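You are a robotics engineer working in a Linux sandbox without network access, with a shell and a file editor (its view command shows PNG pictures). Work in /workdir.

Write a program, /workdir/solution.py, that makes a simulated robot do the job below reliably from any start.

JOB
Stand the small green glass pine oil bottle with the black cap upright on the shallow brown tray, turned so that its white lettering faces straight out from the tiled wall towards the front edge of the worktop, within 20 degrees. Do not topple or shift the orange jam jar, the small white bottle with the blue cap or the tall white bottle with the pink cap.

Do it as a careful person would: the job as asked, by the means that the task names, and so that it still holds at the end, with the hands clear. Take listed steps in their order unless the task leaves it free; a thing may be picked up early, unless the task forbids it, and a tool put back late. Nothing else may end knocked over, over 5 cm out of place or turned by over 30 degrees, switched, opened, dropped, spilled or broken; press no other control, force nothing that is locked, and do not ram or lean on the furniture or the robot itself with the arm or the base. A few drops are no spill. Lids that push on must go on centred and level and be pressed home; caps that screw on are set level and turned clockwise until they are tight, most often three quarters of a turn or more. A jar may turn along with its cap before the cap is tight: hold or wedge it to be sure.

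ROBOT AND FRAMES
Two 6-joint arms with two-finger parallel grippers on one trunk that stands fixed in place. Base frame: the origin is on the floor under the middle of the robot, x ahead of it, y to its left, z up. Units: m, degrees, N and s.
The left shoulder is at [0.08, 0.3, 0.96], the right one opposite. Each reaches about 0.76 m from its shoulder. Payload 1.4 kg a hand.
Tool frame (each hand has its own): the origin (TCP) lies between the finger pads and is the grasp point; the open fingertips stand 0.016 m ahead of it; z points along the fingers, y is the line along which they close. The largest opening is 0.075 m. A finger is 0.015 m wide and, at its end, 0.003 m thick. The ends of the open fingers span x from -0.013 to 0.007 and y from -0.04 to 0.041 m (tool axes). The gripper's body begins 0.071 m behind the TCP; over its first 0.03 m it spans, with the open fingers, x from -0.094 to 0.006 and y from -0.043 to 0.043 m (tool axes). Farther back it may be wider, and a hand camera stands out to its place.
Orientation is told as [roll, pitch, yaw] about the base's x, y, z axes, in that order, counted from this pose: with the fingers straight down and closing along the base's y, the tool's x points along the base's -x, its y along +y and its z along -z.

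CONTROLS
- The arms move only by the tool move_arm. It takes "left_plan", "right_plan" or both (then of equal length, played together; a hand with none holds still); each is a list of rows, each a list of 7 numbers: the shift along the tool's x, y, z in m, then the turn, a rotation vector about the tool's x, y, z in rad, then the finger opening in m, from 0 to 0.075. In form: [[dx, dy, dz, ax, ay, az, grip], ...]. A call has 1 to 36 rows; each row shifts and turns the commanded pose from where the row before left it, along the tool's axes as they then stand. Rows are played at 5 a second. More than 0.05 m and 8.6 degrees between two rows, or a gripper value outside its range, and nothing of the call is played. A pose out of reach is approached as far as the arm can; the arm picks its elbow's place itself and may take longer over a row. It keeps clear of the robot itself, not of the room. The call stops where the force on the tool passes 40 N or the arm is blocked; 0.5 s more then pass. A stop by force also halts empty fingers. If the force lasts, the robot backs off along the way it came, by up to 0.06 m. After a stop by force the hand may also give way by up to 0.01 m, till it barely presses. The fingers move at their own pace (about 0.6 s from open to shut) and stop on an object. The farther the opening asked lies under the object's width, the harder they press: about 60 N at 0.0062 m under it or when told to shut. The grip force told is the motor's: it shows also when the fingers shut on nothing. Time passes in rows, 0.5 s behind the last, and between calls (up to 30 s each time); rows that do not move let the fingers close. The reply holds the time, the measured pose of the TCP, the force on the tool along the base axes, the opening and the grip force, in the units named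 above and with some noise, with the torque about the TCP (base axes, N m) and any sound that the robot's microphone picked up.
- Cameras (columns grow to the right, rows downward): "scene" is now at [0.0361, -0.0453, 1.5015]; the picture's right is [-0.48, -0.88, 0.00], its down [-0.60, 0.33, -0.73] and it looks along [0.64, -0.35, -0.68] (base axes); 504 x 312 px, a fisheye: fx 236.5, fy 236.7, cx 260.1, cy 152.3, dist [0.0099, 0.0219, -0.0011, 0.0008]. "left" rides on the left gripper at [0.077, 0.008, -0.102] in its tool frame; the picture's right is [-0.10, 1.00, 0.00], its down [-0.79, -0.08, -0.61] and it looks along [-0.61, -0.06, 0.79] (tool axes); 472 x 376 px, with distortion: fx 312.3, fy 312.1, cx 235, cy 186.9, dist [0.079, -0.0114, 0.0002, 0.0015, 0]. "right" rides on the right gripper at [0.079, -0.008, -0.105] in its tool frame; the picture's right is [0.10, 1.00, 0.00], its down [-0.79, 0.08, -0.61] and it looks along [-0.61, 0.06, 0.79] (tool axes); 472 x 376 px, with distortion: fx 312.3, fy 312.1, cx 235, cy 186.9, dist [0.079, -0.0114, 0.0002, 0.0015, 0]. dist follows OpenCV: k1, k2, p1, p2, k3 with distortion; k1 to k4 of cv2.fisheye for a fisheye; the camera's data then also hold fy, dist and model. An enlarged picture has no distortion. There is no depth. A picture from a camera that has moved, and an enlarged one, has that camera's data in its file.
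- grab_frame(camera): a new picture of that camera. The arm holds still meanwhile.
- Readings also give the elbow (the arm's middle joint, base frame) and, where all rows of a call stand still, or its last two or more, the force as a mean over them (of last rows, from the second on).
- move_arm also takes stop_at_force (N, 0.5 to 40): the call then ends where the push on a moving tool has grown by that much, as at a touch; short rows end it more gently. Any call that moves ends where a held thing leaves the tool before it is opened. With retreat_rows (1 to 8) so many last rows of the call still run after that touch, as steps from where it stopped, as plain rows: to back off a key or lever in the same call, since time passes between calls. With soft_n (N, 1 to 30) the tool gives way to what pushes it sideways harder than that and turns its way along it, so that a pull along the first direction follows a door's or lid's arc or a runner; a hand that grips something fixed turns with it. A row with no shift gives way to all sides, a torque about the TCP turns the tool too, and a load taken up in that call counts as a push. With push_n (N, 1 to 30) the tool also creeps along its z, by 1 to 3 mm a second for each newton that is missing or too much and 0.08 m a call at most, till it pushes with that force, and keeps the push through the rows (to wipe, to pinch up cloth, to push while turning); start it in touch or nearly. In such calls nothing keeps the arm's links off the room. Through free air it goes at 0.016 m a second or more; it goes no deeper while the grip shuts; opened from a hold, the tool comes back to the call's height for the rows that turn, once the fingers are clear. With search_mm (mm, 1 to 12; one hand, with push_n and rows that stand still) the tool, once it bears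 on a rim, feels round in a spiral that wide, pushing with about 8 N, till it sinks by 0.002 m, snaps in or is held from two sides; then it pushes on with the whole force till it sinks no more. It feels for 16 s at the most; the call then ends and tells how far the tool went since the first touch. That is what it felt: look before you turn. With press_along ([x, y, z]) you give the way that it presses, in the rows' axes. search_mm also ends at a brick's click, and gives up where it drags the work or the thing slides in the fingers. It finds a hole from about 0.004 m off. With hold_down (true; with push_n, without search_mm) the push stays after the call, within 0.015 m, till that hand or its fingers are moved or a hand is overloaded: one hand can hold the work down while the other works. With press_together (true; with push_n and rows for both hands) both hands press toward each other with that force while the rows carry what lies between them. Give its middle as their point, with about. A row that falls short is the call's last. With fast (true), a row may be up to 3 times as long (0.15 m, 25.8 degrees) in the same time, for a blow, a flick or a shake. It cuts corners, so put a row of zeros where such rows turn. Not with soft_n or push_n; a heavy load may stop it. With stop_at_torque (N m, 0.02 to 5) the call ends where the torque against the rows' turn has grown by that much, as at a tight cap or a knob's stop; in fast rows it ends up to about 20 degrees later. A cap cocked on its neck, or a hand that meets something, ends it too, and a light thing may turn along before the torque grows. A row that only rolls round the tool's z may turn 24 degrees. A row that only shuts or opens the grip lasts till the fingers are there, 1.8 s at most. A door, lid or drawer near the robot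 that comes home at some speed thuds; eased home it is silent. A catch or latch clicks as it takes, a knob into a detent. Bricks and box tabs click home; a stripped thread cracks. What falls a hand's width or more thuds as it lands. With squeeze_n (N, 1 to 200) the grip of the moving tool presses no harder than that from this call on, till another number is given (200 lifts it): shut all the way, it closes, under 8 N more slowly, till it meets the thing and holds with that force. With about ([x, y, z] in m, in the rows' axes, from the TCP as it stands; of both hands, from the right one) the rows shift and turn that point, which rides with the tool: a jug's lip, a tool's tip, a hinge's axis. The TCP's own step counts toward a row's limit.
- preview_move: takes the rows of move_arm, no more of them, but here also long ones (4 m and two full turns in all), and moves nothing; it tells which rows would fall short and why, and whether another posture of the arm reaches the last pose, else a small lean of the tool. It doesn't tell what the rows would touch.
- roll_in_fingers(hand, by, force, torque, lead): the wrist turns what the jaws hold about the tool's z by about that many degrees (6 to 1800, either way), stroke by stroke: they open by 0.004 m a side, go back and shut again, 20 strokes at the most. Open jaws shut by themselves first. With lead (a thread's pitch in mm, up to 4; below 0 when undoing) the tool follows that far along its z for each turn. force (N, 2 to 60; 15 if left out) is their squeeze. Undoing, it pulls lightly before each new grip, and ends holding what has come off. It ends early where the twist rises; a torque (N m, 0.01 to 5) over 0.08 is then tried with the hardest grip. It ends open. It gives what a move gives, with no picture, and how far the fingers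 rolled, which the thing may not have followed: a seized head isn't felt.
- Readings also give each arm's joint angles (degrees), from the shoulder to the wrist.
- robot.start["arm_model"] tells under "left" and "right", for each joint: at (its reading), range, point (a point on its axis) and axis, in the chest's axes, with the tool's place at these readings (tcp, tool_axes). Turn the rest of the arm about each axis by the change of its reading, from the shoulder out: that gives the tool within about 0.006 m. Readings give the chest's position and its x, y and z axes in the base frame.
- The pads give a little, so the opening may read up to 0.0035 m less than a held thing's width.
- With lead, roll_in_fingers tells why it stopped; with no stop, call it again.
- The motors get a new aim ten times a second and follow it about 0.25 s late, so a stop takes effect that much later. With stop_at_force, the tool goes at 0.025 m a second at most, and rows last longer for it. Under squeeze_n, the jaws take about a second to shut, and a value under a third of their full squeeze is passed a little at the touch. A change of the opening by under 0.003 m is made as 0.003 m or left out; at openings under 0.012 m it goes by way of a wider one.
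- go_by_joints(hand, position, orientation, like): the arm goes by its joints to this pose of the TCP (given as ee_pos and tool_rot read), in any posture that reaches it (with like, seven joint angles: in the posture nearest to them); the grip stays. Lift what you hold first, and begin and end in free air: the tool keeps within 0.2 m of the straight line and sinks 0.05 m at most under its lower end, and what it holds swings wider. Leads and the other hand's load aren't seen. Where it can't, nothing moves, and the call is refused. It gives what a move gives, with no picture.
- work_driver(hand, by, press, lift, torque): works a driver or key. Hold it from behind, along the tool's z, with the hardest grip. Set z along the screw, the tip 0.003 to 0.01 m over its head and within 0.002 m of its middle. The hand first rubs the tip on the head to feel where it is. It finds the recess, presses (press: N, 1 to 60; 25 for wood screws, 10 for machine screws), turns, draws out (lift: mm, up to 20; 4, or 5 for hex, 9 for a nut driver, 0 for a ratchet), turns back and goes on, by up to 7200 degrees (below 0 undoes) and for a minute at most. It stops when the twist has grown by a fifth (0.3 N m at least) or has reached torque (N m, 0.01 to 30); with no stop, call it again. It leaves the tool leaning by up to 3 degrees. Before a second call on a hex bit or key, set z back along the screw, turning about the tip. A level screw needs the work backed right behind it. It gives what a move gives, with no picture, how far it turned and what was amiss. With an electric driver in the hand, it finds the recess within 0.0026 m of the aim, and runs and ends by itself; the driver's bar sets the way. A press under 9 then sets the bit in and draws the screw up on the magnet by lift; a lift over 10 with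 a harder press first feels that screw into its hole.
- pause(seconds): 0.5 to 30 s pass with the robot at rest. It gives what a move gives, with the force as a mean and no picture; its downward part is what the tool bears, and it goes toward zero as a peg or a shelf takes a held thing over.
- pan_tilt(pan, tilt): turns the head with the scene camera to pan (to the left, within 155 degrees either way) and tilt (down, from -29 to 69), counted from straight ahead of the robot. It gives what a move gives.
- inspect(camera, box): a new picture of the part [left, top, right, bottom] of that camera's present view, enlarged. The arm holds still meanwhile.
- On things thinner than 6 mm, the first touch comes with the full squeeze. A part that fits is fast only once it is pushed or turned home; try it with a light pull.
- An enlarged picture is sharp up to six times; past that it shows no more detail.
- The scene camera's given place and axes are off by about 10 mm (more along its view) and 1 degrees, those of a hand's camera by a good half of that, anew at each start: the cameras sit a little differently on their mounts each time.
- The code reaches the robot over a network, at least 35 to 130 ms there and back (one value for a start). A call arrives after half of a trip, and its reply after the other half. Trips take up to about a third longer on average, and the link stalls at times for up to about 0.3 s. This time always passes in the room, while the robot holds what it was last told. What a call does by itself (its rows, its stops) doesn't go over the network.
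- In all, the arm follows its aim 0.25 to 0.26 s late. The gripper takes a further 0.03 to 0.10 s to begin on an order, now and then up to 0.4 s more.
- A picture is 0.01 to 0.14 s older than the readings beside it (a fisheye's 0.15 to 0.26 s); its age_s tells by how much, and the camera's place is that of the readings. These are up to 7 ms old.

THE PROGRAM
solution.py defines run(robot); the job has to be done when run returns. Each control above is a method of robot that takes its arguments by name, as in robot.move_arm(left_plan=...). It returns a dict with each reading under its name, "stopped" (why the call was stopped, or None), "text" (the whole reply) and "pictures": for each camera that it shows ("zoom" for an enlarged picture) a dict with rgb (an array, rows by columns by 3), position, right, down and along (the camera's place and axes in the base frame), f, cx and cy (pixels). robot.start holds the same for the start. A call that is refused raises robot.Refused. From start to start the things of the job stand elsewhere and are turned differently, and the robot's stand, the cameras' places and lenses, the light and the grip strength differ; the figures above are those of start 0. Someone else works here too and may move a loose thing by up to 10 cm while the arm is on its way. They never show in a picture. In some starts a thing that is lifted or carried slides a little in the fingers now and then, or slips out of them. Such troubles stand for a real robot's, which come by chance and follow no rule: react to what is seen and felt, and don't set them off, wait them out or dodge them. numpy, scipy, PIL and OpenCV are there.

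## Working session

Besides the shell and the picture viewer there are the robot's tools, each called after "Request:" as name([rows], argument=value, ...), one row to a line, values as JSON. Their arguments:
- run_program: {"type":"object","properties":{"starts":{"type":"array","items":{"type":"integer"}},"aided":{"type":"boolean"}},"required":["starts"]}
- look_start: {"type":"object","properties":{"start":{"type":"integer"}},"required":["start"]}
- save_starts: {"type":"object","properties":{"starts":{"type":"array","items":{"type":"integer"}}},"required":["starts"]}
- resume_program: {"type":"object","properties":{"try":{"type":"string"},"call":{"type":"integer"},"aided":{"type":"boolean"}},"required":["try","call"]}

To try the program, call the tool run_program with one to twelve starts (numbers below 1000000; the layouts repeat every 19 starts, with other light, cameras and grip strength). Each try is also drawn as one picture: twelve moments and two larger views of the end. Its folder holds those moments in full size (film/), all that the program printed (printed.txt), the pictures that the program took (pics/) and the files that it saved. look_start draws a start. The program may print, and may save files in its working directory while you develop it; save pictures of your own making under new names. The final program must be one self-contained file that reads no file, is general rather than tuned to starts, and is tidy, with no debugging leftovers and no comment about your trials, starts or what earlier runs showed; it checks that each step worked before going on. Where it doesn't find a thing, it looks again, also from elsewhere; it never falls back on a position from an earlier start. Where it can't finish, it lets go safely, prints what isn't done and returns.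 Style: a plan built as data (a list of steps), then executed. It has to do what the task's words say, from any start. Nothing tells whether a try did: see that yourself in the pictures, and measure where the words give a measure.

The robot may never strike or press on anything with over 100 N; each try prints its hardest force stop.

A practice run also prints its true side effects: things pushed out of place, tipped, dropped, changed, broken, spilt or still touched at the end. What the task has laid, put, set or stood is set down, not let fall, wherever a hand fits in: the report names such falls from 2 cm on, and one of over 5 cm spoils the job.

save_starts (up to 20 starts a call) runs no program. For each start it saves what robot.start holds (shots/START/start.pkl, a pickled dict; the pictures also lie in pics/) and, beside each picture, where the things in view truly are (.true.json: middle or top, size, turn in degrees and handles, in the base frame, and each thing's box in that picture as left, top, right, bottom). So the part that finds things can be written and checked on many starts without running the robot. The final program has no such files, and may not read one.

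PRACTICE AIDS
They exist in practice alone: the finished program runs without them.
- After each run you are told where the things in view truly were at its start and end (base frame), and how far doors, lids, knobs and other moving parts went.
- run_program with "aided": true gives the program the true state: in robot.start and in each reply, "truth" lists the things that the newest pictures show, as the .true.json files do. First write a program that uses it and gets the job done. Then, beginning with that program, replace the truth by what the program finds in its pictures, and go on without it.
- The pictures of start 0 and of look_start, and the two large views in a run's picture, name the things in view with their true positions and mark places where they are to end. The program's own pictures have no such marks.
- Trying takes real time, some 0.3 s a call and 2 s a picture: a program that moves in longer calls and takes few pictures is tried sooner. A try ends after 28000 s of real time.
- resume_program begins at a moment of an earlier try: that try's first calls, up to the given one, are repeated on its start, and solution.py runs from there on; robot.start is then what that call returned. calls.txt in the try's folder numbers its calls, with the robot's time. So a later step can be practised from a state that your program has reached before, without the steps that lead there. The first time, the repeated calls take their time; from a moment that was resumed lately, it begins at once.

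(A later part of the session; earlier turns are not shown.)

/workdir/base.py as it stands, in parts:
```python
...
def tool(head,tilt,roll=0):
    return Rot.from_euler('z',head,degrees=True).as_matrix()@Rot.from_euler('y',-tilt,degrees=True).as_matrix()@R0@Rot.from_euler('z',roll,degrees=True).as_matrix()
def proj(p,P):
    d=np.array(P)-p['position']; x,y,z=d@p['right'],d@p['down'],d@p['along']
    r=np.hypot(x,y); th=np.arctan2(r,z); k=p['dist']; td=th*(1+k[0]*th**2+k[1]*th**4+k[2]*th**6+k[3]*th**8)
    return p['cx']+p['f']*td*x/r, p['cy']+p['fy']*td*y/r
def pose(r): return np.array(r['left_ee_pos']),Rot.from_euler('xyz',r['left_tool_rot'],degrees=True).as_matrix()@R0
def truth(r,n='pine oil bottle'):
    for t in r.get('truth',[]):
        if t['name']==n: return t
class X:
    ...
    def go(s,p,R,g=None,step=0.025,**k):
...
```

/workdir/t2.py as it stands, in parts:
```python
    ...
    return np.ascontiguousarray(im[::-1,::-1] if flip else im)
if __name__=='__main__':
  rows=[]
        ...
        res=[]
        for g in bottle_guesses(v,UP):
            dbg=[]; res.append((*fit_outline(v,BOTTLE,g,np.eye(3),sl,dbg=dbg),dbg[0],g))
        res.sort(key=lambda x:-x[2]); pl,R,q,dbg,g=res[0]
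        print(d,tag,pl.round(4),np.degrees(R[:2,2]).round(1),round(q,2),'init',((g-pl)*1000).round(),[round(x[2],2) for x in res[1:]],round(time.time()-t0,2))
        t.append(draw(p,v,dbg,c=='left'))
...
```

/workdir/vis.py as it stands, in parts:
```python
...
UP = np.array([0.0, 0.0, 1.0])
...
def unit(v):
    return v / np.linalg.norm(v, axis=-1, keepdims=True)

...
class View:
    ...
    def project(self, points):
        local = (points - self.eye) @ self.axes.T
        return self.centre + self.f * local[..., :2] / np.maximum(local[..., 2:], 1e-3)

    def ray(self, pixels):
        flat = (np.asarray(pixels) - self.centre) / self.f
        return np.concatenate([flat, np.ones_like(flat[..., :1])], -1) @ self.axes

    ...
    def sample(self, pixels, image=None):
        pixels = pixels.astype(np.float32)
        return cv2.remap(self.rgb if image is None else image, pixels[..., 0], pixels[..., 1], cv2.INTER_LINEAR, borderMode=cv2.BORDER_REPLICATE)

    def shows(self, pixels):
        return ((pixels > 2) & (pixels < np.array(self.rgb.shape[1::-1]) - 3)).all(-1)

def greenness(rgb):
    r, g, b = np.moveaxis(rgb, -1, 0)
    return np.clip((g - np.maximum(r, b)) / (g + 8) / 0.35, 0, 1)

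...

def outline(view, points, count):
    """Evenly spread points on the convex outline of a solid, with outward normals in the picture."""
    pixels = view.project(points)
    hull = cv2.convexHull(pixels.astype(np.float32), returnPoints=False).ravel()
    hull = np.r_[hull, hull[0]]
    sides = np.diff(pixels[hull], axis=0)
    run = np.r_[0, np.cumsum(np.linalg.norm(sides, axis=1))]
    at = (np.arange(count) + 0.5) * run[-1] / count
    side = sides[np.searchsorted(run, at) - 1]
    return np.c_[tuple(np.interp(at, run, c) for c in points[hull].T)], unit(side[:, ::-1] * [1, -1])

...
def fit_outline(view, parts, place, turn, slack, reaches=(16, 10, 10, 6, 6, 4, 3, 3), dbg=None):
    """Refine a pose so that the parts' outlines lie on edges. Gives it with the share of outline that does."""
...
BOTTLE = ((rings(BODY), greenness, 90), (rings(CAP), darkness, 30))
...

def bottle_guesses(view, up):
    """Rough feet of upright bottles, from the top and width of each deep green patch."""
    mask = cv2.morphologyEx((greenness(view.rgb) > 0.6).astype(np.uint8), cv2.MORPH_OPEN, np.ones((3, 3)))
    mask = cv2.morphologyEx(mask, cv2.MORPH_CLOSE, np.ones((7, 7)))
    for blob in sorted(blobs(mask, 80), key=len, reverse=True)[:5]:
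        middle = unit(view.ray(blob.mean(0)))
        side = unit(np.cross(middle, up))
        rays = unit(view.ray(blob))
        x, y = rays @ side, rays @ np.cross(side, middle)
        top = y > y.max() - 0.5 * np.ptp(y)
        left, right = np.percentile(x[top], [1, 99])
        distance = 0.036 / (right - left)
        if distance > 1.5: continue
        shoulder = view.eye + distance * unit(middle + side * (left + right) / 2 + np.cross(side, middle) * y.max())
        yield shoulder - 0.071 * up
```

View /workdir/my/z.png

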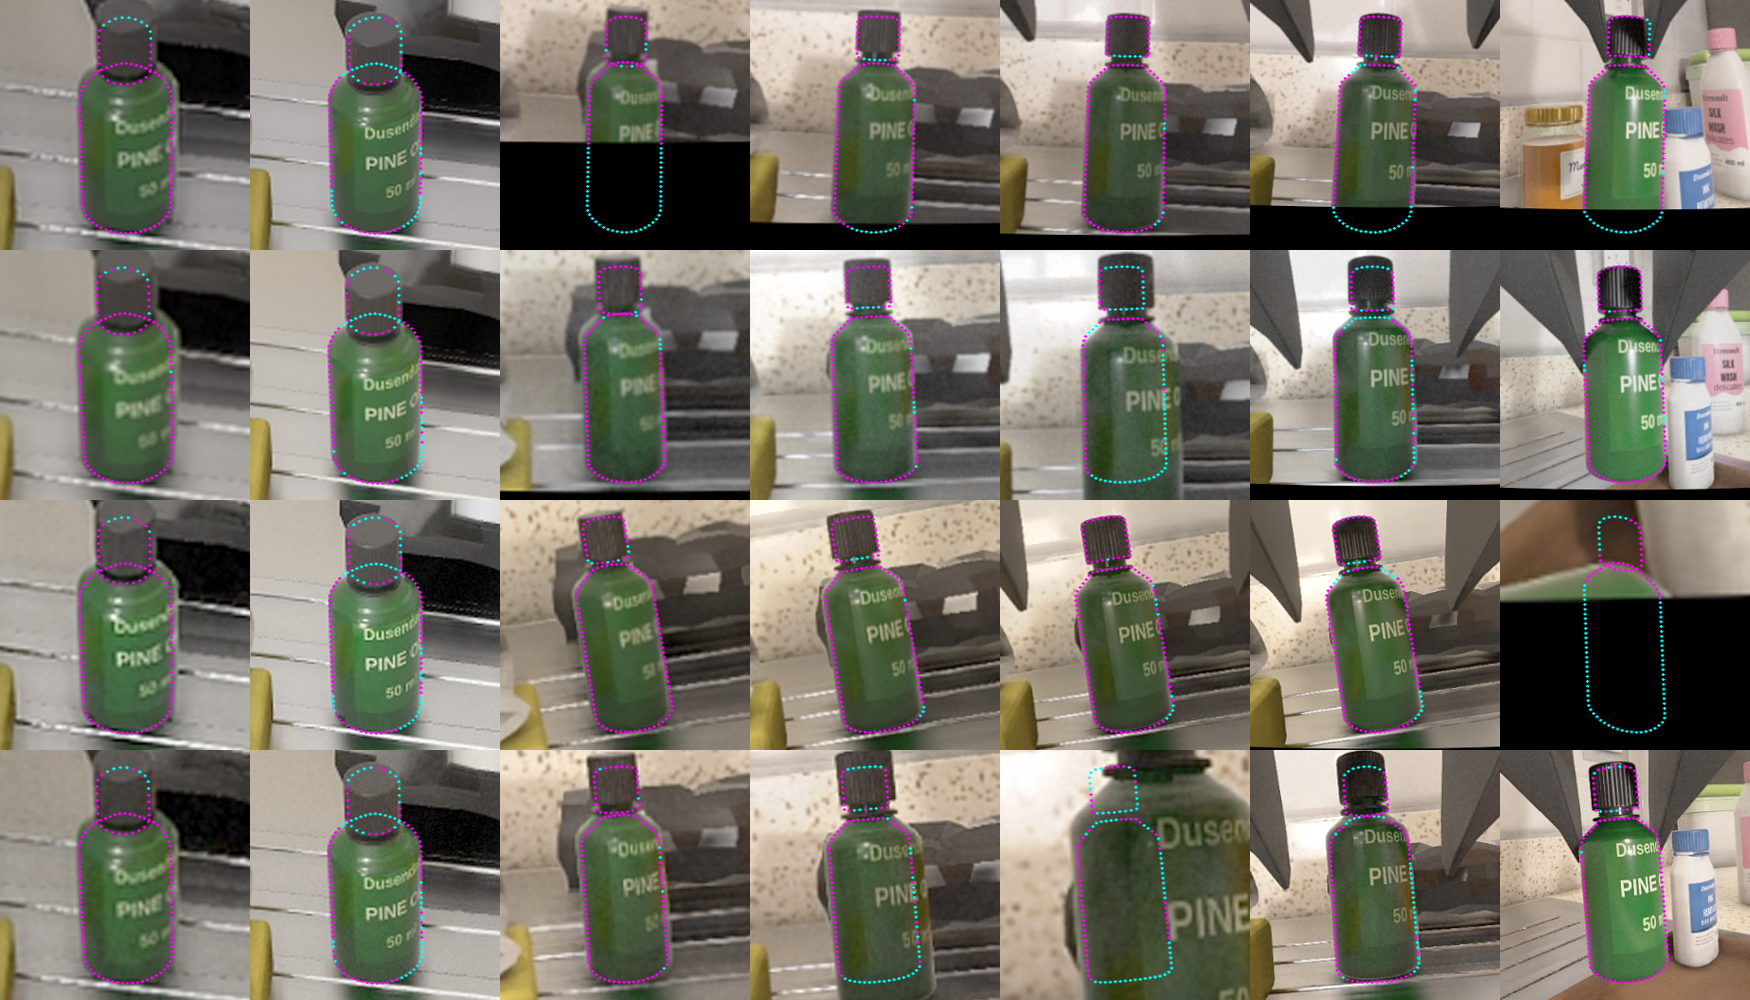

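```bash
cd /workdir; python3 - <<'E'
s=open('vis.py').read()
a=s.index('def greenness'); b=s.index('def outline')
s=s[:a]+'''def ramp(x, low, high):
    return np.clip((x - low) / (high - low), 0, 1)

def greenness(rgb):
    r, g, b = np.moveaxis(rgb, -1, 0)
    return ramp(np.minimum(g - 0.75 * r - 0.25 * b, g - b) / (g + 10), 0.04, 0.2)

def darkness(rgb):
    return ramp(rgb.max(-1), 130, 60)

'''+s[b:]
a=s.index('def bottle_guesses')
s=s[:a]+'''def grid(*axes):
    return np.stack(np.meshgrid(*axes, indexing="ij"), -1).reshape(-1, len(axes))

def guess_bottle(view, axes, distances, stride=4):
    """Best coarse match of a green body with a dark cap: its foot and axis."""
    green = greenness(view.rgb)
    deep = green * ramp(view.rgb[..., 1] - view.rgb[..., 0] * 1.15, -10, 10)
    maps = cv2.GaussianBlur(np.dstack([green, deep, darkness(view.rgb) * (1 - green)]), (0, 0), 1.5)
    spots = np.argwhere(cv2.blur(deep, (9, 9))[::stride, ::stride] > 0.5)[:, ::-1] * float(stride)
    spots = spots[::len(spots) // 1500 + 1]
    heights = (-0.026, -0.013, 0.0, 0.013, 0.026)
    probes = ((grid(heights, (-0.015, -0.006, 0.006, 0.015)), 1, 1.0), (grid(heights, (-0.022, 0.022)), 0, -0.8),
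              (grid((0.032,), (-0.011, 0.011)), 0, 0.2), (grid((0.048, 0.056), (-0.006, 0.006)), 2, 0.4))
    best = (0.0, None, None)
    rays = unit(view.ray(spots))
    for axis in axes if len(spots) else ():
        side = unit(np.cross(rays, axis))
        for distance in distances:
            middles, score = view.eye + distance * rays, 0
            for marks, layer, weight in probes:
                pixels = view.project(middles[:, None] + marks[:, :1] * axis + marks[:, 1:] * side[:, None])
                score = score + weight * (view.sample(pixels, maps)[..., layer] * view.shows(pixels)).mean(1)
            if score.max() > best[0]:
                best = (score.max() / 1.6, middles[score.argmax()] - 0.03 * axis, axis) if score.max()/1.6>best[0] else best
    return best
'''
open('vis.py','w').write(s)
s=open('t2.py').read()
s=s.replace("""        for g in bottle_guesses(v,UP):
            dbg=[]; res.append((*fit_outline(v,BOTTLE,g,np.eye(3),sl,dbg=dbg),dbg[0],g))
""","""        D=np.linalg.norm(truth(r)-v.eye); gs,g,ax=guess_bottle(v,[UP],D*np.geomspace(.7,1.4,13))
        dbg=[]; res.append((*fit_outline(v,BOTTLE,g,np.eye(3),sl,dbg=dbg,reaches=(10,8,6,4,4,3,3)),dbg[0],g))
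""").replace("[round(x[2],2) for x in res[1:]]","round(gs,2),'err',((pl+0.045*R[:,2]-truth(r))*1000).round()").replace("if __name__","def truth(r): return np.array(([t for t in r['truth'] if t['name']=='pine oil bottle']+[dict(centre=(.5,0,.93))])[0]['centre'])\nif __name__").replace("pl.round(4),","")
open('t2.py','w').write(s)
E
python3 t2.py | sed 's/np.float64//g'
```

```text
007_start11 wide [-0.1  0.2] 0.72 init [-29.  -8.  26.] 0.85 err [ 51.  -6. -52.] 0.05
007_start11 bottle [-0.2  0.2] 0.43 init [ 30.   6. -26.] 0.97 err [ 31. -10. -34.] 0.09
007_start11 far [-0.4 -5.7] 0.49 init [33. -1. -9.] 0.62 err [ -1.  14. -52.] 0.03
007_start11 mid [-0.  -6.5] 0.68 init [ 2. -4. -0.] 0.78 err [ 11.   9. -41.] 0.03
007_start11 near [-1.2 -7.1] 0.73 init [-7. -6.  1.] 0.77 err [ 17.   8. -36.] 0.04
007_start11 at [ 1.6 -6. ] 0.59 init [14. -3. -2.] 0.77 err [ 14.   6. -26.] 0.05
007_start11 over [-2.4 -2.4] 0.52 init [-1. -2.  0.] 0.92 err [ 11.  11. -26.] 0.05
007_start12 wide [-0.  0.] 0.74 init [-2. -1.  2.] 0.91 err [ 59.  26. -60.] 0.04
007_start12 bottle [-0.2  0.2] 0.55 init [ 16.   3. -15.] 0.97 err [ 41.  21. -44.] 0.07
007_start12 far [-0.4 -1.6] 0.77 init [ 6. -1. -3.] 0.89 err [ 2.  2. -9.] 0.03
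007_start12 mid [ 0.5 -1.8] 0.71 init [ 3. -0. -0.] 0.9 err [ 5.  3. -7.] 0.04
007_start12 near [-2.5 -2. ] 0.75 init [19.  0. -2.] 0.82 err [-3.  2. -5.] 0.04
007_start12 at [-0.2 -2.3] 0.49 init [-1. -1. -1.] 0.85 err [ 4.  3. -9.] 0.05
007_start12 over [-3.2  1.2] 0.76 init [-5.  2.  0.] 0.98 err [ 0.  2. -2.] 0.06
007_start3 wide [-0. -0.] 0.71 init [ 13.   5. -14.] 0.88 err [12. -4. -4.] 0.04
007_start3 bottle [-0.   0.2] 0.54 init [ 38.   7. -32.] 0.97 err [ 28.   1. -19.] 0.09
007_start3 far [0.4 5. ] 0.78 init [ 2.  6. -1.] 0.89 err [  9. -12.  -5.] 0.03
007_start3 mid [1.3 4.8] 0.71 init [-1.  5.  1.] 0.88 err [11. -4. -5.] 0.04
007_start3 near [-1.5  4.7] 0.77 init [11.  4. -1.] 0.84 err [ 6. -3. -3.] 0.04
007_start3 at [-4.7  4.7] 0.69 init [7. 3. 0.] 0.9 err [ 3. -1. -2.] 0.06
007_start3 over [-0.4  0.1] 0.09 init [-1. -9.  4.] 0.29 err [  8. -57. 135.] 0.02
007_start9 wide [-0.1  0.2] 0.73 init [-15.  -4.  13.] 0.91 err [ 75.  23. -69.] 0.04
007_start9 bottle [0.  0.3] 0.56 init [ 23.   5. -20.] 0.97 err [ 78.  24. -73.] 0.07
007_start9 far [-2.1  0.2] 0.72 init [0. 1. 1.] 0.91 err [34.  1.  8.] 0.03
007_start9 mid [-4.3 -0.3] 0.77 init [13.  1.  2.] 0.85 err [26.  4.  9.] 0.04
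007_start9 near [-1.2  0.1] 0.66 init [6. 0. 2.] 0.7 err [25.  3.  6.] 0.04
007_start9 at [ 0.9 -0.2] 0.62 init [ 7. -0.  1.] 0.82 err [16.  1.  6.] 0.05
007_start9 over [-1.9  3. ] 0.77 init [-4.  3.  1.] 0.99 err [  9. -14.  10.] 0.06
```

View /workdir/my/z.png

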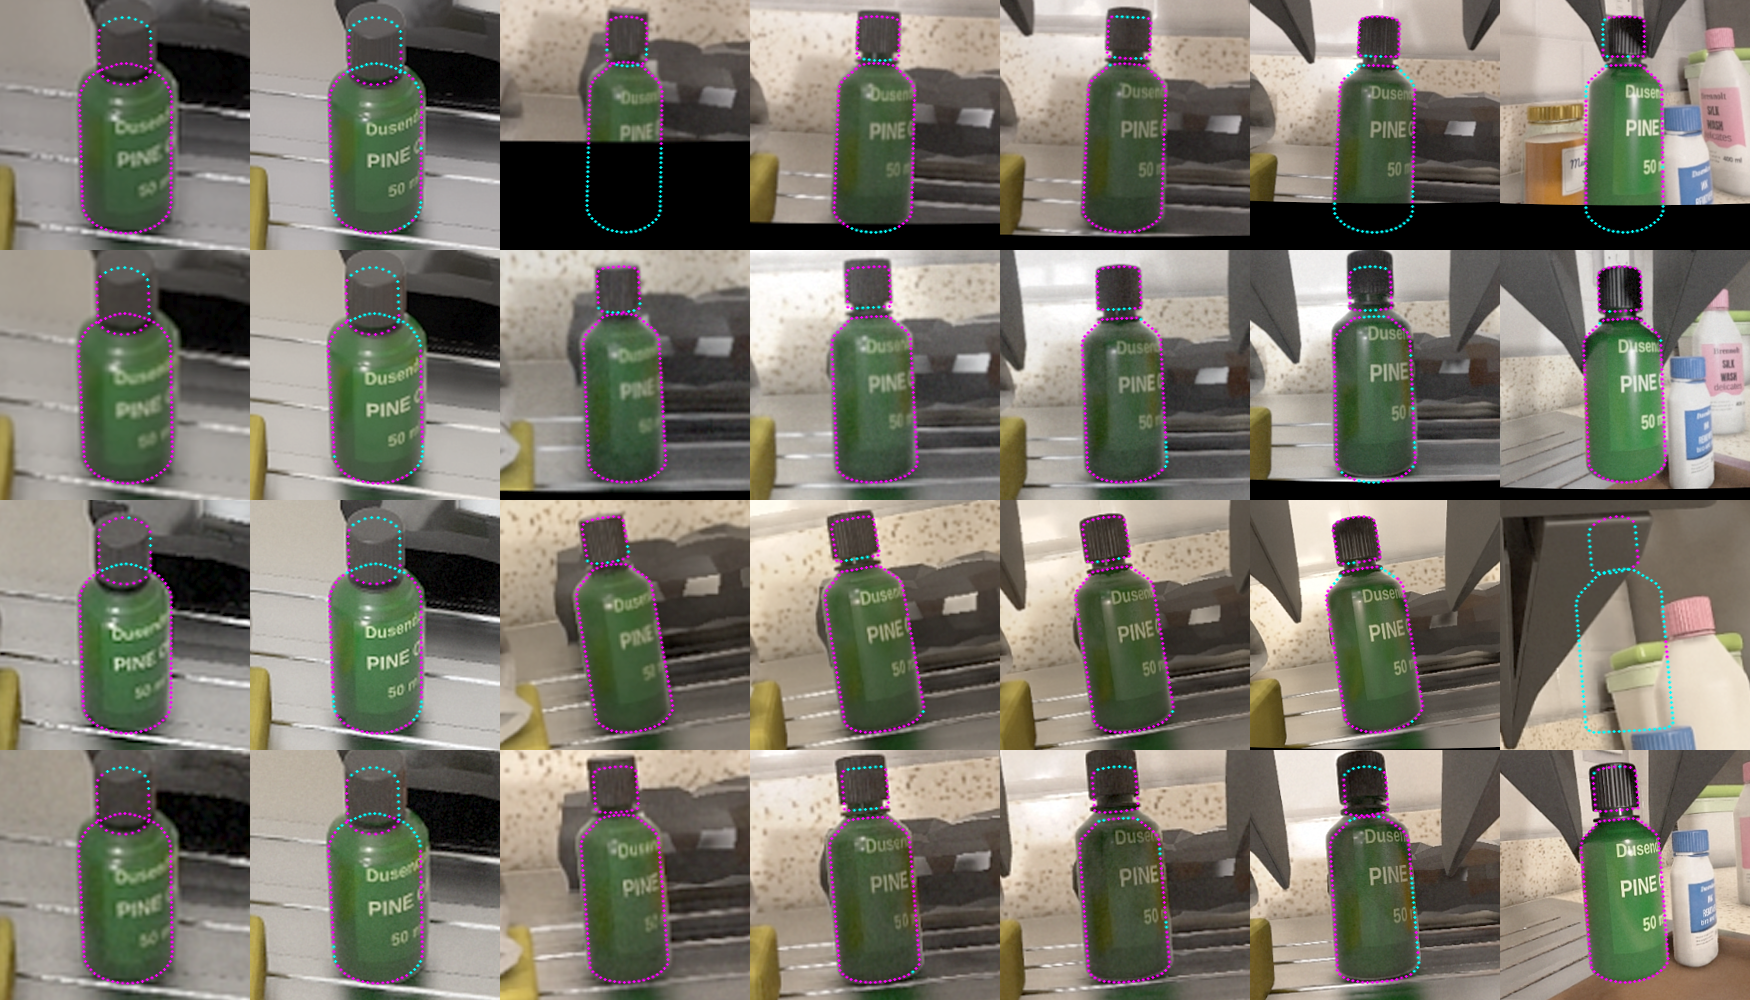

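```bash
cd /workdir; cat vis.py base.py > solution.py; cat >> solution.py <<'E'
def run(robot):
    x=X(robot); go=x.go; pics=[]
    robot.pan_tilt(pan=5,tilt=42)
    r=robot.grab_frame(camera='scene'); sc=r['pictures']['scene']; pics.append(('scene',r))
    def zoom(tag,P,h):
        u,v=proj(sc,P); pics.append((tag,robot.inspect(camera='scene',box=[int(u-h),int(v-h),int(u+h),int(v+h)])))
    def hand(tag,box=(0,0,472,376)):
        r=robot.inspect(camera='left',box=list(box)); pics.append((tag,r)); return r
    def settle(p,R):
        for _ in range(3):
            m,M=pose(x.log[-1][3]); e=np.array(p)-m; w=Rot.from_matrix(R@M.T)
            if np.linalg.norm(e)<0.003: break
            go(x.c[0]+e,w.as_matrix()@x.c[1])
    def look(tag,B):
        v=View(hand(tag)['pictures']['zoom']); D=np.linalg.norm(B-v.eye)
        s,g,_=guess_bottle(v,[UP],D*np.geomspace(.7,1.4,13))
        p,R,q=fit_outline(v,BOTTLE,g,np.eye(3),(.05,.05,.05,.1,.1,.001),reaches=(10,8,6,4,4,3,3))
        return p+0.04*R[:,2]
    zoom('all',(0.6,0.0,0.92),125); zoom('wide',(0.62,0.03,0.92),75); zoom('bottle',truth(r)['centre'],26); zoom('tray',truth(r,'finds tray')['centre'],45)
    B=np.array(truth(r)['centre'])
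    go((0.38,0.25,1.12),tool(0,35))
    go((0.45,0.15,1.12),tool(-30,30)); hand('high')
    go((0.45,0.15,1.14),tool(0,60)); hand('wall')
    R=tool(5,55); h=np.array([np.cos(np.radians(5)),np.sin(np.radians(5)),0])
    go(B-0.2*h+[0,0,0.04],R); zoom('bottle2',B,26); B=look('far',B)
    go(B-0.1*h+[0,0,0.02],R); B=look('mid',B)
    go(B-0.045*h+[0,0,0.005],R); B=look('near',B); hand('nearz',(110,0,360,250))
    go(B+0.005*h,R,step=0.01); settle(B+0.005*h,R); look('at',B)
    go(*x.c,0.0,squeeze_n=8); hand('shut')
    go(*x.c,0.0,squeeze_n=200); hand('shut2',(90,0,380,290))
    z=x.log[-1][3]['left_ee_pos'][2]
    go(B+[0,0,0.03],R,step=0.01); hand('up',(90,0,380,290))
    for i,(p,hd) in enumerate([((0.60,0.11),-22),((0.555,0.08),-40),((0.54,0.045),-45),((0.52,-0.005),-45)]):
        go((*p,z+0.035),tool(hd,55)); settle((*p,z+0.027),tool(hd,55)); hand(f'c{i}')
        if i==1: zoom('tray2',(0.53,0.0,0.92),45)
    go((0.45,0.1,1.12),tool(0,62)); hand('profile',(90,0,380,290))
    pickle.dump(x.log,open('log.pkl','wb'));pickle.dump(pics,open('pics.pkl','wb'))
E
cat > show.py <<'E'
import sys,pickle,numpy as np,cv2
rows=[]
tags=sys.argv[1].split(',')
for d in sys.argv[2:]:
    P=pickle.load(open(f'runs/{d}/pics.pkl','rb')); t=[]
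    for tag,r in P:
        if tag in tags:
            c,p=list(r['pictures'].items())[0]; im=p['rgb']
            if p['down'][2]>0: im=im[::-1,::-1]
            t.append(cv2.resize(im,(int(im.shape[1]*330/im.shape[0]),330),interpolation=cv2.INTER_AREA))
    rows.append(np.hstack(t))
w=max(r.shape[1] for r in rows)
cv2.imwrite('my/z.png',np.vstack([np.pad(r,((0,0),(0,w-r.shape[1]),(0,0))) for r in rows])[:,:,::-1])
E
```

```text
(no output)
```

Request:
run_program(starts=[1,5,11,14,17,18], aided=true)

```text
start 1: the program ran to its end; ended at 62 s after 48 calls; force stops 0; side effects: pine oil tipped; picture: runs/008_start1/film.png
truly, at the start (base frame, m): pine oil bottle middle [0.68, 0.15, 0.959], turned -40.0 degrees; finds tray middle [0.52, -0.04, 0.921], turned -90.0 degrees; ink remover bottle middle [0.54, -0.1, 0.968], turned -90.0 degrees; preserve jar middle [0.672, -0.003, 0.966], turned -45.0 degrees; silk wash bottle middle [0.577, -0.256, 1.005], turned 31.0 degrees; scouring sponge middle [0.628, 0.249, 0.987]; sponge middle [0.625, 0.24, 0.928]; dish cloth middle [0.641, 0.249, 0.953], its own corners [[0.64, 0.297, 0.946], [0.634, 0.291, 0.947], [0.569, 0.276, 0.941], [0.585, 0.281, 0.95]], 38% lying open; lid middle [0.68, 0.15, 0.997], turned -40.0 degrees
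truly, at the end (base frame, m): pine oil bottle middle [0.622, 0.157, 0.932], turned -85.0 degrees; finds tray middle [0.52, -0.04, 0.921], turned -90.0 degrees; ink remover bottle middle [0.54, -0.1, 0.968], turned -90.0 degrees; preserve jar middle [0.672, -0.003, 0.966], turned -45.0 degrees; silk wash bottle middle [0.577, -0.256, 1.005], turned 31.0 degrees; scouring sponge middle [0.628, 0.249, 0.988]; sponge middle [0.625, 0.24, 0.928]; dish cloth middle [0.641, 0.249, 0.953], its own corners [[0.64, 0.297, 0.946], [0.634, 0.291, 0.947], [0.569, 0.276, 0.941], [0.585, 0.281, 0.95]], 38% lying open; bin bag roll middle [0.795, 0.085, 0.943], turned -93.0 degrees; tap spout middle [0.731, 0.436, 1.105], turned to -37.0 degrees (shut -37.0, open 20.0); cold tap middle [0.805, 0.32, 0.957], turned to 0.0 degrees (shut 0.0, open 90.0)
truly, parts that move: tap spout turns from -37 (shut) to 20 (open) degrees: -37 at the start, -37 to -37 on the way, -37 at the end; cold tap turns from 0 (shut) to 90 (open) degrees: 0 at the start, 0 to 0 on the way, 0 at the end; hot tap turns from 0 (shut) to 90 (open) degrees: -0 at the start, -0 to -0 on the way, -0 at the end

start 5: the program ran to its end; ended at 55 s after 44 calls; force stops 0; side effects: pine oil is still touched; picture: runs/008_start5/film.png
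truly, at the start (base frame, m): pine oil bottle middle [0.68, 0.15, 0.959], turned -40.0 degrees; finds tray middle [0.52, -0.04, 0.921], turned -90.0 degrees; ink remover bottle middle [0.54, -0.1, 0.968], turned -90.0 degrees; preserve jar middle [0.683, -0.144, 0.966], turned 75.0 degrees; silk wash bottle middle [0.566, -0.321, 1.005], turned -158.0 degrees; scouring sponge middle [0.628, 0.249, 0.987]; sponge middle [0.625, 0.24, 0.928]; dish cloth middle [0.641, 0.249, 0.953], its own corners [[0.64, 0.297, 0.946], [0.634, 0.291, 0.947], [0.569, 0.276, 0.941], [0.585, 0.281, 0.95]], 38% lying open
truly, at the end (base frame, m): pine oil bottle middle [0.438, 0.105, 1.103], turned -43.0 degrees; finds tray middle [0.52, -0.04, 0.921], turned -90.0 degrees; ink remover bottle middle [0.54, -0.1, 0.968], turned -90.0 degrees; preserve jar middle [0.683, -0.144, 0.966], turned 75.0 degrees; silk wash bottle middle [0.566, -0.321, 1.005], turned -158.0 degrees; lid middle [0.434, 0.103, 1.141], turned -43.0 degrees; scouring sponge middle [0.632, 0.251, 0.987]; sponge middle [0.626, 0.24, 0.928]; dish cloth middle [0.642, 0.25, 0.952], its own corners [[0.64, 0.298, 0.946], [0.635, 0.292, 0.947], [0.57, 0.275, 0.941], [0.585, 0.28, 0.95]], 37% lying open; bin bag roll middle [0.795, 0.085, 0.943], turned -93.0 degrees; tap spout middle [0.731, 0.436, 1.105], turned to -37.0 degrees (shut -37.0, open 20.0); cold tap middle [0.805, 0.32, 0.957], turned to 0.0 degrees (shut 0.0, open 90.0)
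truly, parts that move: tap spout turns from -37 (shut) to 20 (open) degrees: -37 at the start, -37 to -37 on the way, -37 at the end; cold tap turns from 0 (shut) to 90 (open) degrees: 0 at the start, 0 to 0 on the way, 0 at the end; hot tap turns from 0 (shut) to 90 (open) degrees: -0 at the start, -0 to -0 on the way, -0 at the end

start 11: the program ran to its end; ended at 95 s after 53 calls; force stops 1, the hardest at 40 N; side effects: pine oil tipped; pine oil is still touched; picture: runs/008_start11/film.png
truly, at the start (base frame, m): pine oil bottle middle [0.68, 0.15, 0.959], turned -40.0 degrees; finds tray middle [0.52, -0.04, 0.921], turned -90.0 degrees; ink remover bottle middle [0.54, -0.1, 0.968], turned -90.0 degrees; preserve jar middle [0.701, -0.093, 0.966], turned -60.0 degrees; silk wash bottle middle [0.584, -0.261, 1.005], turned 165.0 degrees; scouring sponge middle [0.628, 0.249, 0.987]; sponge middle [0.625, 0.24, 0.928]; dish cloth middle [0.641, 0.249, 0.953], its own corners [[0.64, 0.297, 0.946], [0.634, 0.291, 0.947], [0.569, 0.276, 0.941], [0.585, 0.281, 0.95]], 38% lying open; room light switch middle [0.245, -0.79, 1.174], turned to 10.0 degrees (shut -10.0, open 10.0); lid middle [0.68, 0.15, 0.997], turned -40.0 degrees; second filling valve middle [0.408, -0.672, 1.368], turned to -0.0 degrees (shut 0.0, open 90.0); tap spout middle [0.731, 0.436, 1.105], turned to -37.0 degrees (shut -37.0, open 20.0)
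truly, at the end (base frame, m): pine oil bottle middle [0.301, 0.078, 0.956], turned -77.0 degrees; finds tray middle [0.501, -0.046, 0.921], turned -78.0 degrees; ink remover bottle middle [0.533, -0.1, 0.968], turned -78.0 degrees; preserve jar middle [0.701, -0.093, 0.966], turned -60.0 degrees; silk wash bottle middle [0.584, -0.261, 1.005], turned 165.0 degrees; lid middle [0.284, 0.087, 0.989], turned -77.0 degrees; sponge middle [0.662, 0.241, 0.928]; scouring sponge middle [0.669, 0.258, 0.988]; dish cloth middle [0.674, 0.255, 0.953], its own corners [[0.66, 0.302, 0.943], [0.656, 0.294, 0.945], [0.598, 0.256, 0.944], [0.612, 0.269, 0.951]], 35% lying open
truly, parts that move: room light switch turns from -10 (shut) to 10 (open) degrees: 10 at the start, 10 to 10 on the way, 10 at the end; second filling valve turns from 0 (shut) to 90 (open) degrees: -0 at the start, -0 to -0 on the way, -0 at the end; tap spout turns from -37 (shut) to 20 (open) degrees: -37 at the start, -37 to -37 on the way, -37 at the end; cold tap turns from 0 (shut) to 90 (open) degrees: 0 at the start, 0 to 0 on the way, 0 at the end; hot tap turns from 0 (shut) to 90 (open) degrees: -0 at the start, -0 to -0 on the way, -0 at the end

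start 14: the program ran to its end; ended at 56 s after 44 calls; force stops 0; side effects: pine oil is still touched; pine oil/cap is still touched; picture: runs/008_start14/film.png
truly, at the start (base frame, m): pine oil bottle middle [0.68, 0.15, 0.959], turned -40.0 degrees; finds tray middle [0.52, -0.04, 0.921], turned -90.0 degrees; ink remover bottle middle [0.54, -0.1, 0.968], turned -90.0 degrees; preserve jar middle [0.625, -0.062, 0.966], turned -169.0 degrees; silk wash bottle middle [0.559, -0.225, 1.005], turned 151.0 degrees; scouring sponge middle [0.628, 0.249, 0.987]; sponge middle [0.625, 0.24, 0.928]; dish cloth middle [0.641, 0.249, 0.953], its own corners [[0.64, 0.297, 0.946], [0.634, 0.291, 0.947], [0.569, 0.276, 0.941], [0.585, 0.281, 0.95]], 38% lying open; room light switch middle [0.245, -0.79, 1.174], turned to 10.0 degrees (shut -10.0, open 10.0); lid middle [0.68, 0.15, 0.997], turned -40.0 degrees; second filling valve middle [0.408, -0.672, 1.368], turned to -0.0 degrees (shut 0.0, open 90.0)
truly, at the end (base frame, m): pine oil bottle middle [0.434, 0.107, 1.102], turned -42.0 degrees; finds tray middle [0.52, -0.04, 0.921], turned -90.0 degrees; ink remover bottle middle [0.54, -0.1, 0.968], turned -90.0 degrees; preserve jar middle [0.625, -0.062, 0.966], turned -169.0 degrees; silk wash bottle middle [0.559, -0.225, 1.005], turned 151.0 degrees; scouring sponge middle [0.628, 0.249, 0.987]; sponge middle [0.625, 0.24, 0.928]; dish cloth middle [0.641, 0.25, 0.953], its own corners [[0.64, 0.297, 0.946], [0.634, 0.291, 0.947], [0.569, 0.276, 0.94], [0.585, 0.281, 0.95]], 37% lying open; bin bag roll middle [0.795, 0.085, 0.943], turned -93.0 degrees; tap spout middle [0.731, 0.436, 1.105], turned to -37.0 degrees (shut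 -37.0, open 20.0); cold tap middle [0.805, 0.32, 0.957], turned to 0.0 degrees (shut 0.0, open 90.0)
truly, parts that move: room light switch turns from -10 (shut) to 10 (open) degrees: 10 at the start, 10 to 10 on the way, 10 at the end; second filling valve turns from 0 (shut) to 90 (open) degrees: -0 at the start, -0 to -0 on the way, -0 at the end; tap spout turns from -37 (shut) to 20 (open) degrees: -37 at the start, -37 to -37 on the way, -37 at the end; cold tap turns from 0 (shut) to 90 (open) degrees: 0 at the start, 0 to 0 on the way, 0 at the end; hot tap turns from 0 (shut) to 90 (open) degrees: -0 at the start, -0 to -0 on the way, -0 at the end

start 17: the program ran to its end; ended at 60 s after 45 calls; force stops 0; side effects: pine oil is still touched; pine oil/cap is still touched; picture: runs/008_start17/film.png
truly, at the start (base frame, m): pine oil bottle middle [0.68, 0.15, 0.959], turned -40.0 degrees; finds tray middle [0.52, -0.04, 0.921], turned -90.0 degrees; ink remover bottle middle [0.54, -0.1, 0.968], turned -90.0 degrees; preserve jar middle [0.674, 0.016, 0.966], turned 155.0 degrees; silk wash bottle middle [0.582, -0.333, 1.005], turned 6.0 degrees; scouring sponge middle [0.628, 0.249, 0.987]; sponge middle [0.625, 0.24, 0.928]; dish cloth middle [0.641, 0.249, 0.953], its own corners [[0.64, 0.297, 0.946], [0.634, 0.291, 0.947], [0.569, 0.276, 0.941], [0.585, 0.281, 0.95]], 38% lying open; room light switch middle [0.245, -0.79, 1.174], turned to 10.0 degrees (shut -10.0, open 10.0); lid middle [0.68, 0.15, 0.997], turned -40.0 degrees; second filling valve middle [0.408, -0.672, 1.368], turned to -0.0 degrees (shut 0.0, open 90.0)
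truly, at the end (base frame, m): pine oil bottle middle [0.43, 0.103, 1.118], turned -42.0 degrees; finds tray middle [0.52, -0.04, 0.921], turned -90.0 degrees; ink remover bottle middle [0.54, -0.1, 0.968], turned -90.0 degrees; preserve jar middle [0.674, 0.016, 0.966], turned 155.0 degrees; silk wash bottle middle [0.582, -0.333, 1.005], turned 6.0 degrees; scouring sponge middle [0.629, 0.249, 0.988]; sponge middle [0.625, 0.24, 0.928]; dish cloth middle [0.641, 0.25, 0.953], its own corners [[0.64, 0.297, 0.946], [0.634, 0.291, 0.947], [0.569, 0.276, 0.941], [0.585, 0.281, 0.95]], 38% lying open; bin bag roll middle [0.795, 0.085, 0.943], turned -93.0 degrees; tap spout middle [0.731, 0.436, 1.105], turned to -37.0 degrees (shut -37.0, open 20.0); cold tap middle [0.805, 0.32, 0.957], turned to 0.0 degrees (shut 0.0, open 90.0)
truly, parts that move: room light switch turns from -10 (shut) to 10 (open) degrees: 10 at the start, 10 to 10 on the way, 10 at the end; second filling valve turns from 0 (shut) to 90 (open) degrees: -0 at the start, -0 to -0 on the way, -0 at the end; tap spout turns from -37 (shut) to 20 (open) degrees: -37 at the start, -37 to -37 on the way, -37 at the end; cold tap turns from 0 (shut) to 90 (open) degrees: 0 at the start, 0 to 0 on the way, 0 at the end; hot tap turns from 0 (shut) to 90 (open) degrees: -0 at the start, -0 to -0 on the way, -0 at the end

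start 18: the program ran to its end; ended at 60 s after 47 calls; force stops 0; side effects: pine oil is still touched; picture: runs/008_start18/film.png
truly, at the start (base frame, m): pine oil bottle middle [0.68, 0.15, 0.959], turned -40.0 degrees; finds tray middle [0.52, -0.04, 0.921], turned -90.0 degrees; ink remover bottle middle [0.54, -0.1, 0.968], turned -90.0 degrees; preserve jar middle [0.692, 0.06, 0.966], turned -93.0 degrees; silk wash bottle middle [0.575, -0.257, 1.005], turned -127.0 degrees; scouring sponge middle [0.628, 0.249, 0.987]; sponge middle [0.625, 0.24, 0.928]; dish cloth middle [0.641, 0.249, 0.953], its own corners [[0.64, 0.297, 0.946], [0.634, 0.291, 0.947], [0.569, 0.276, 0.941], [0.585, 0.281, 0.95]], 38% lying open; room light switch middle [0.245, -0.79, 1.174], turned to 10.0 degrees (shut -10.0, open 10.0); lid middle [0.68, 0.15, 0.997], turned -40.0 degrees; second filling valve middle [0.408, -0.672, 1.368], turned to -0.0 degrees (shut 0.0, open 90.0)
truly, at the end (base frame, m): pine oil bottle middle [0.438, 0.104, 1.112], turned -46.0 degrees; finds tray middle [0.52, -0.04, 0.921], turned -90.0 degrees; ink remover bottle middle [0.54, -0.1, 0.968], turned -90.0 degrees; preserve jar middle [0.701, 0.055, 0.966], turned -100.0 degrees; silk wash bottle middle [0.575, -0.257, 1.005], turned -127.0 degrees; scouring sponge middle [0.628, 0.248, 0.988]; sponge middle [0.625, 0.24, 0.928]; dish cloth middle [0.641, 0.25, 0.953], its own corners [[0.64, 0.297, 0.945], [0.635, 0.291, 0.946], [0.569, 0.277, 0.941], [0.585, 0.282, 0.95]], 38% lying open; bin bag roll middle [0.795, 0.085, 0.943], turned -93.0 degrees; tap spout middle [0.731, 0.436, 1.105], turned to -37.0 degrees (shut -37.0, open 20.0); cold tap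 middle [0.805, 0.32, 0.957], turned to 0.0 degrees (shut 0.0, open 90.0)
truly, parts that move: room light switch turns from -10 (shut) to 10 (open) degrees: 10 at the start, 10 to 10 on the way, 10 at the end; second filling valve turns from 0 (shut) to 90 (open) degrees: -0 at the start, -0 to -0 on the way, -0 at the end; tap spout turns from -37 (shut) to 20 (open) degrees: -37 at the start, -37 to -37 on the way, -37 at the end; cold tap turns from 0 (shut) to 90 (open) degrees: 0 at the start, 0 to 0 on the way, 0 at the end; hot tap turns from 0 (shut) to 90 (open) degrees: -0 at the start, -0 to -0 on the way, -0 at the end
```

```bash
cd /workdir; python3 show.py all,high,far,c1,c2 008_start1 008_start5 008_start11; python3 -c "
import pickle
for t,r in pickle.load(open('runs/008_start1/pics.pkl','rb'))[1:12]:
    p=r['pictures']['zoom']; print(t,p['rgb'].shape,p['f'],p['cx'],p['cy'])"
```

```text
all (504, 504, 3) 375.1 210.3 206.1
wide (504, 504, 3) 731.5 223.5 199.4
bottle (504, 504, 3) 1880.1 447.9 311.7
tray (504, 504, 3) 1236.3 93.6 39.2
high (376, 472, 3) 320.5 235.7 187.0
wall (376, 472, 3) 320.5 235.7 187.0
bottle2 (504, 504, 3) 1880.1 447.9 311.7
far (376, 472, 3) 320.5 235.7 187.0
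mid (376, 472, 3) 320.5 235.7 187.0
near (376, 472, 3) 320.5 235.7 187.0
nearz (376, 472, 3) 479.1 236.3 279.7
```

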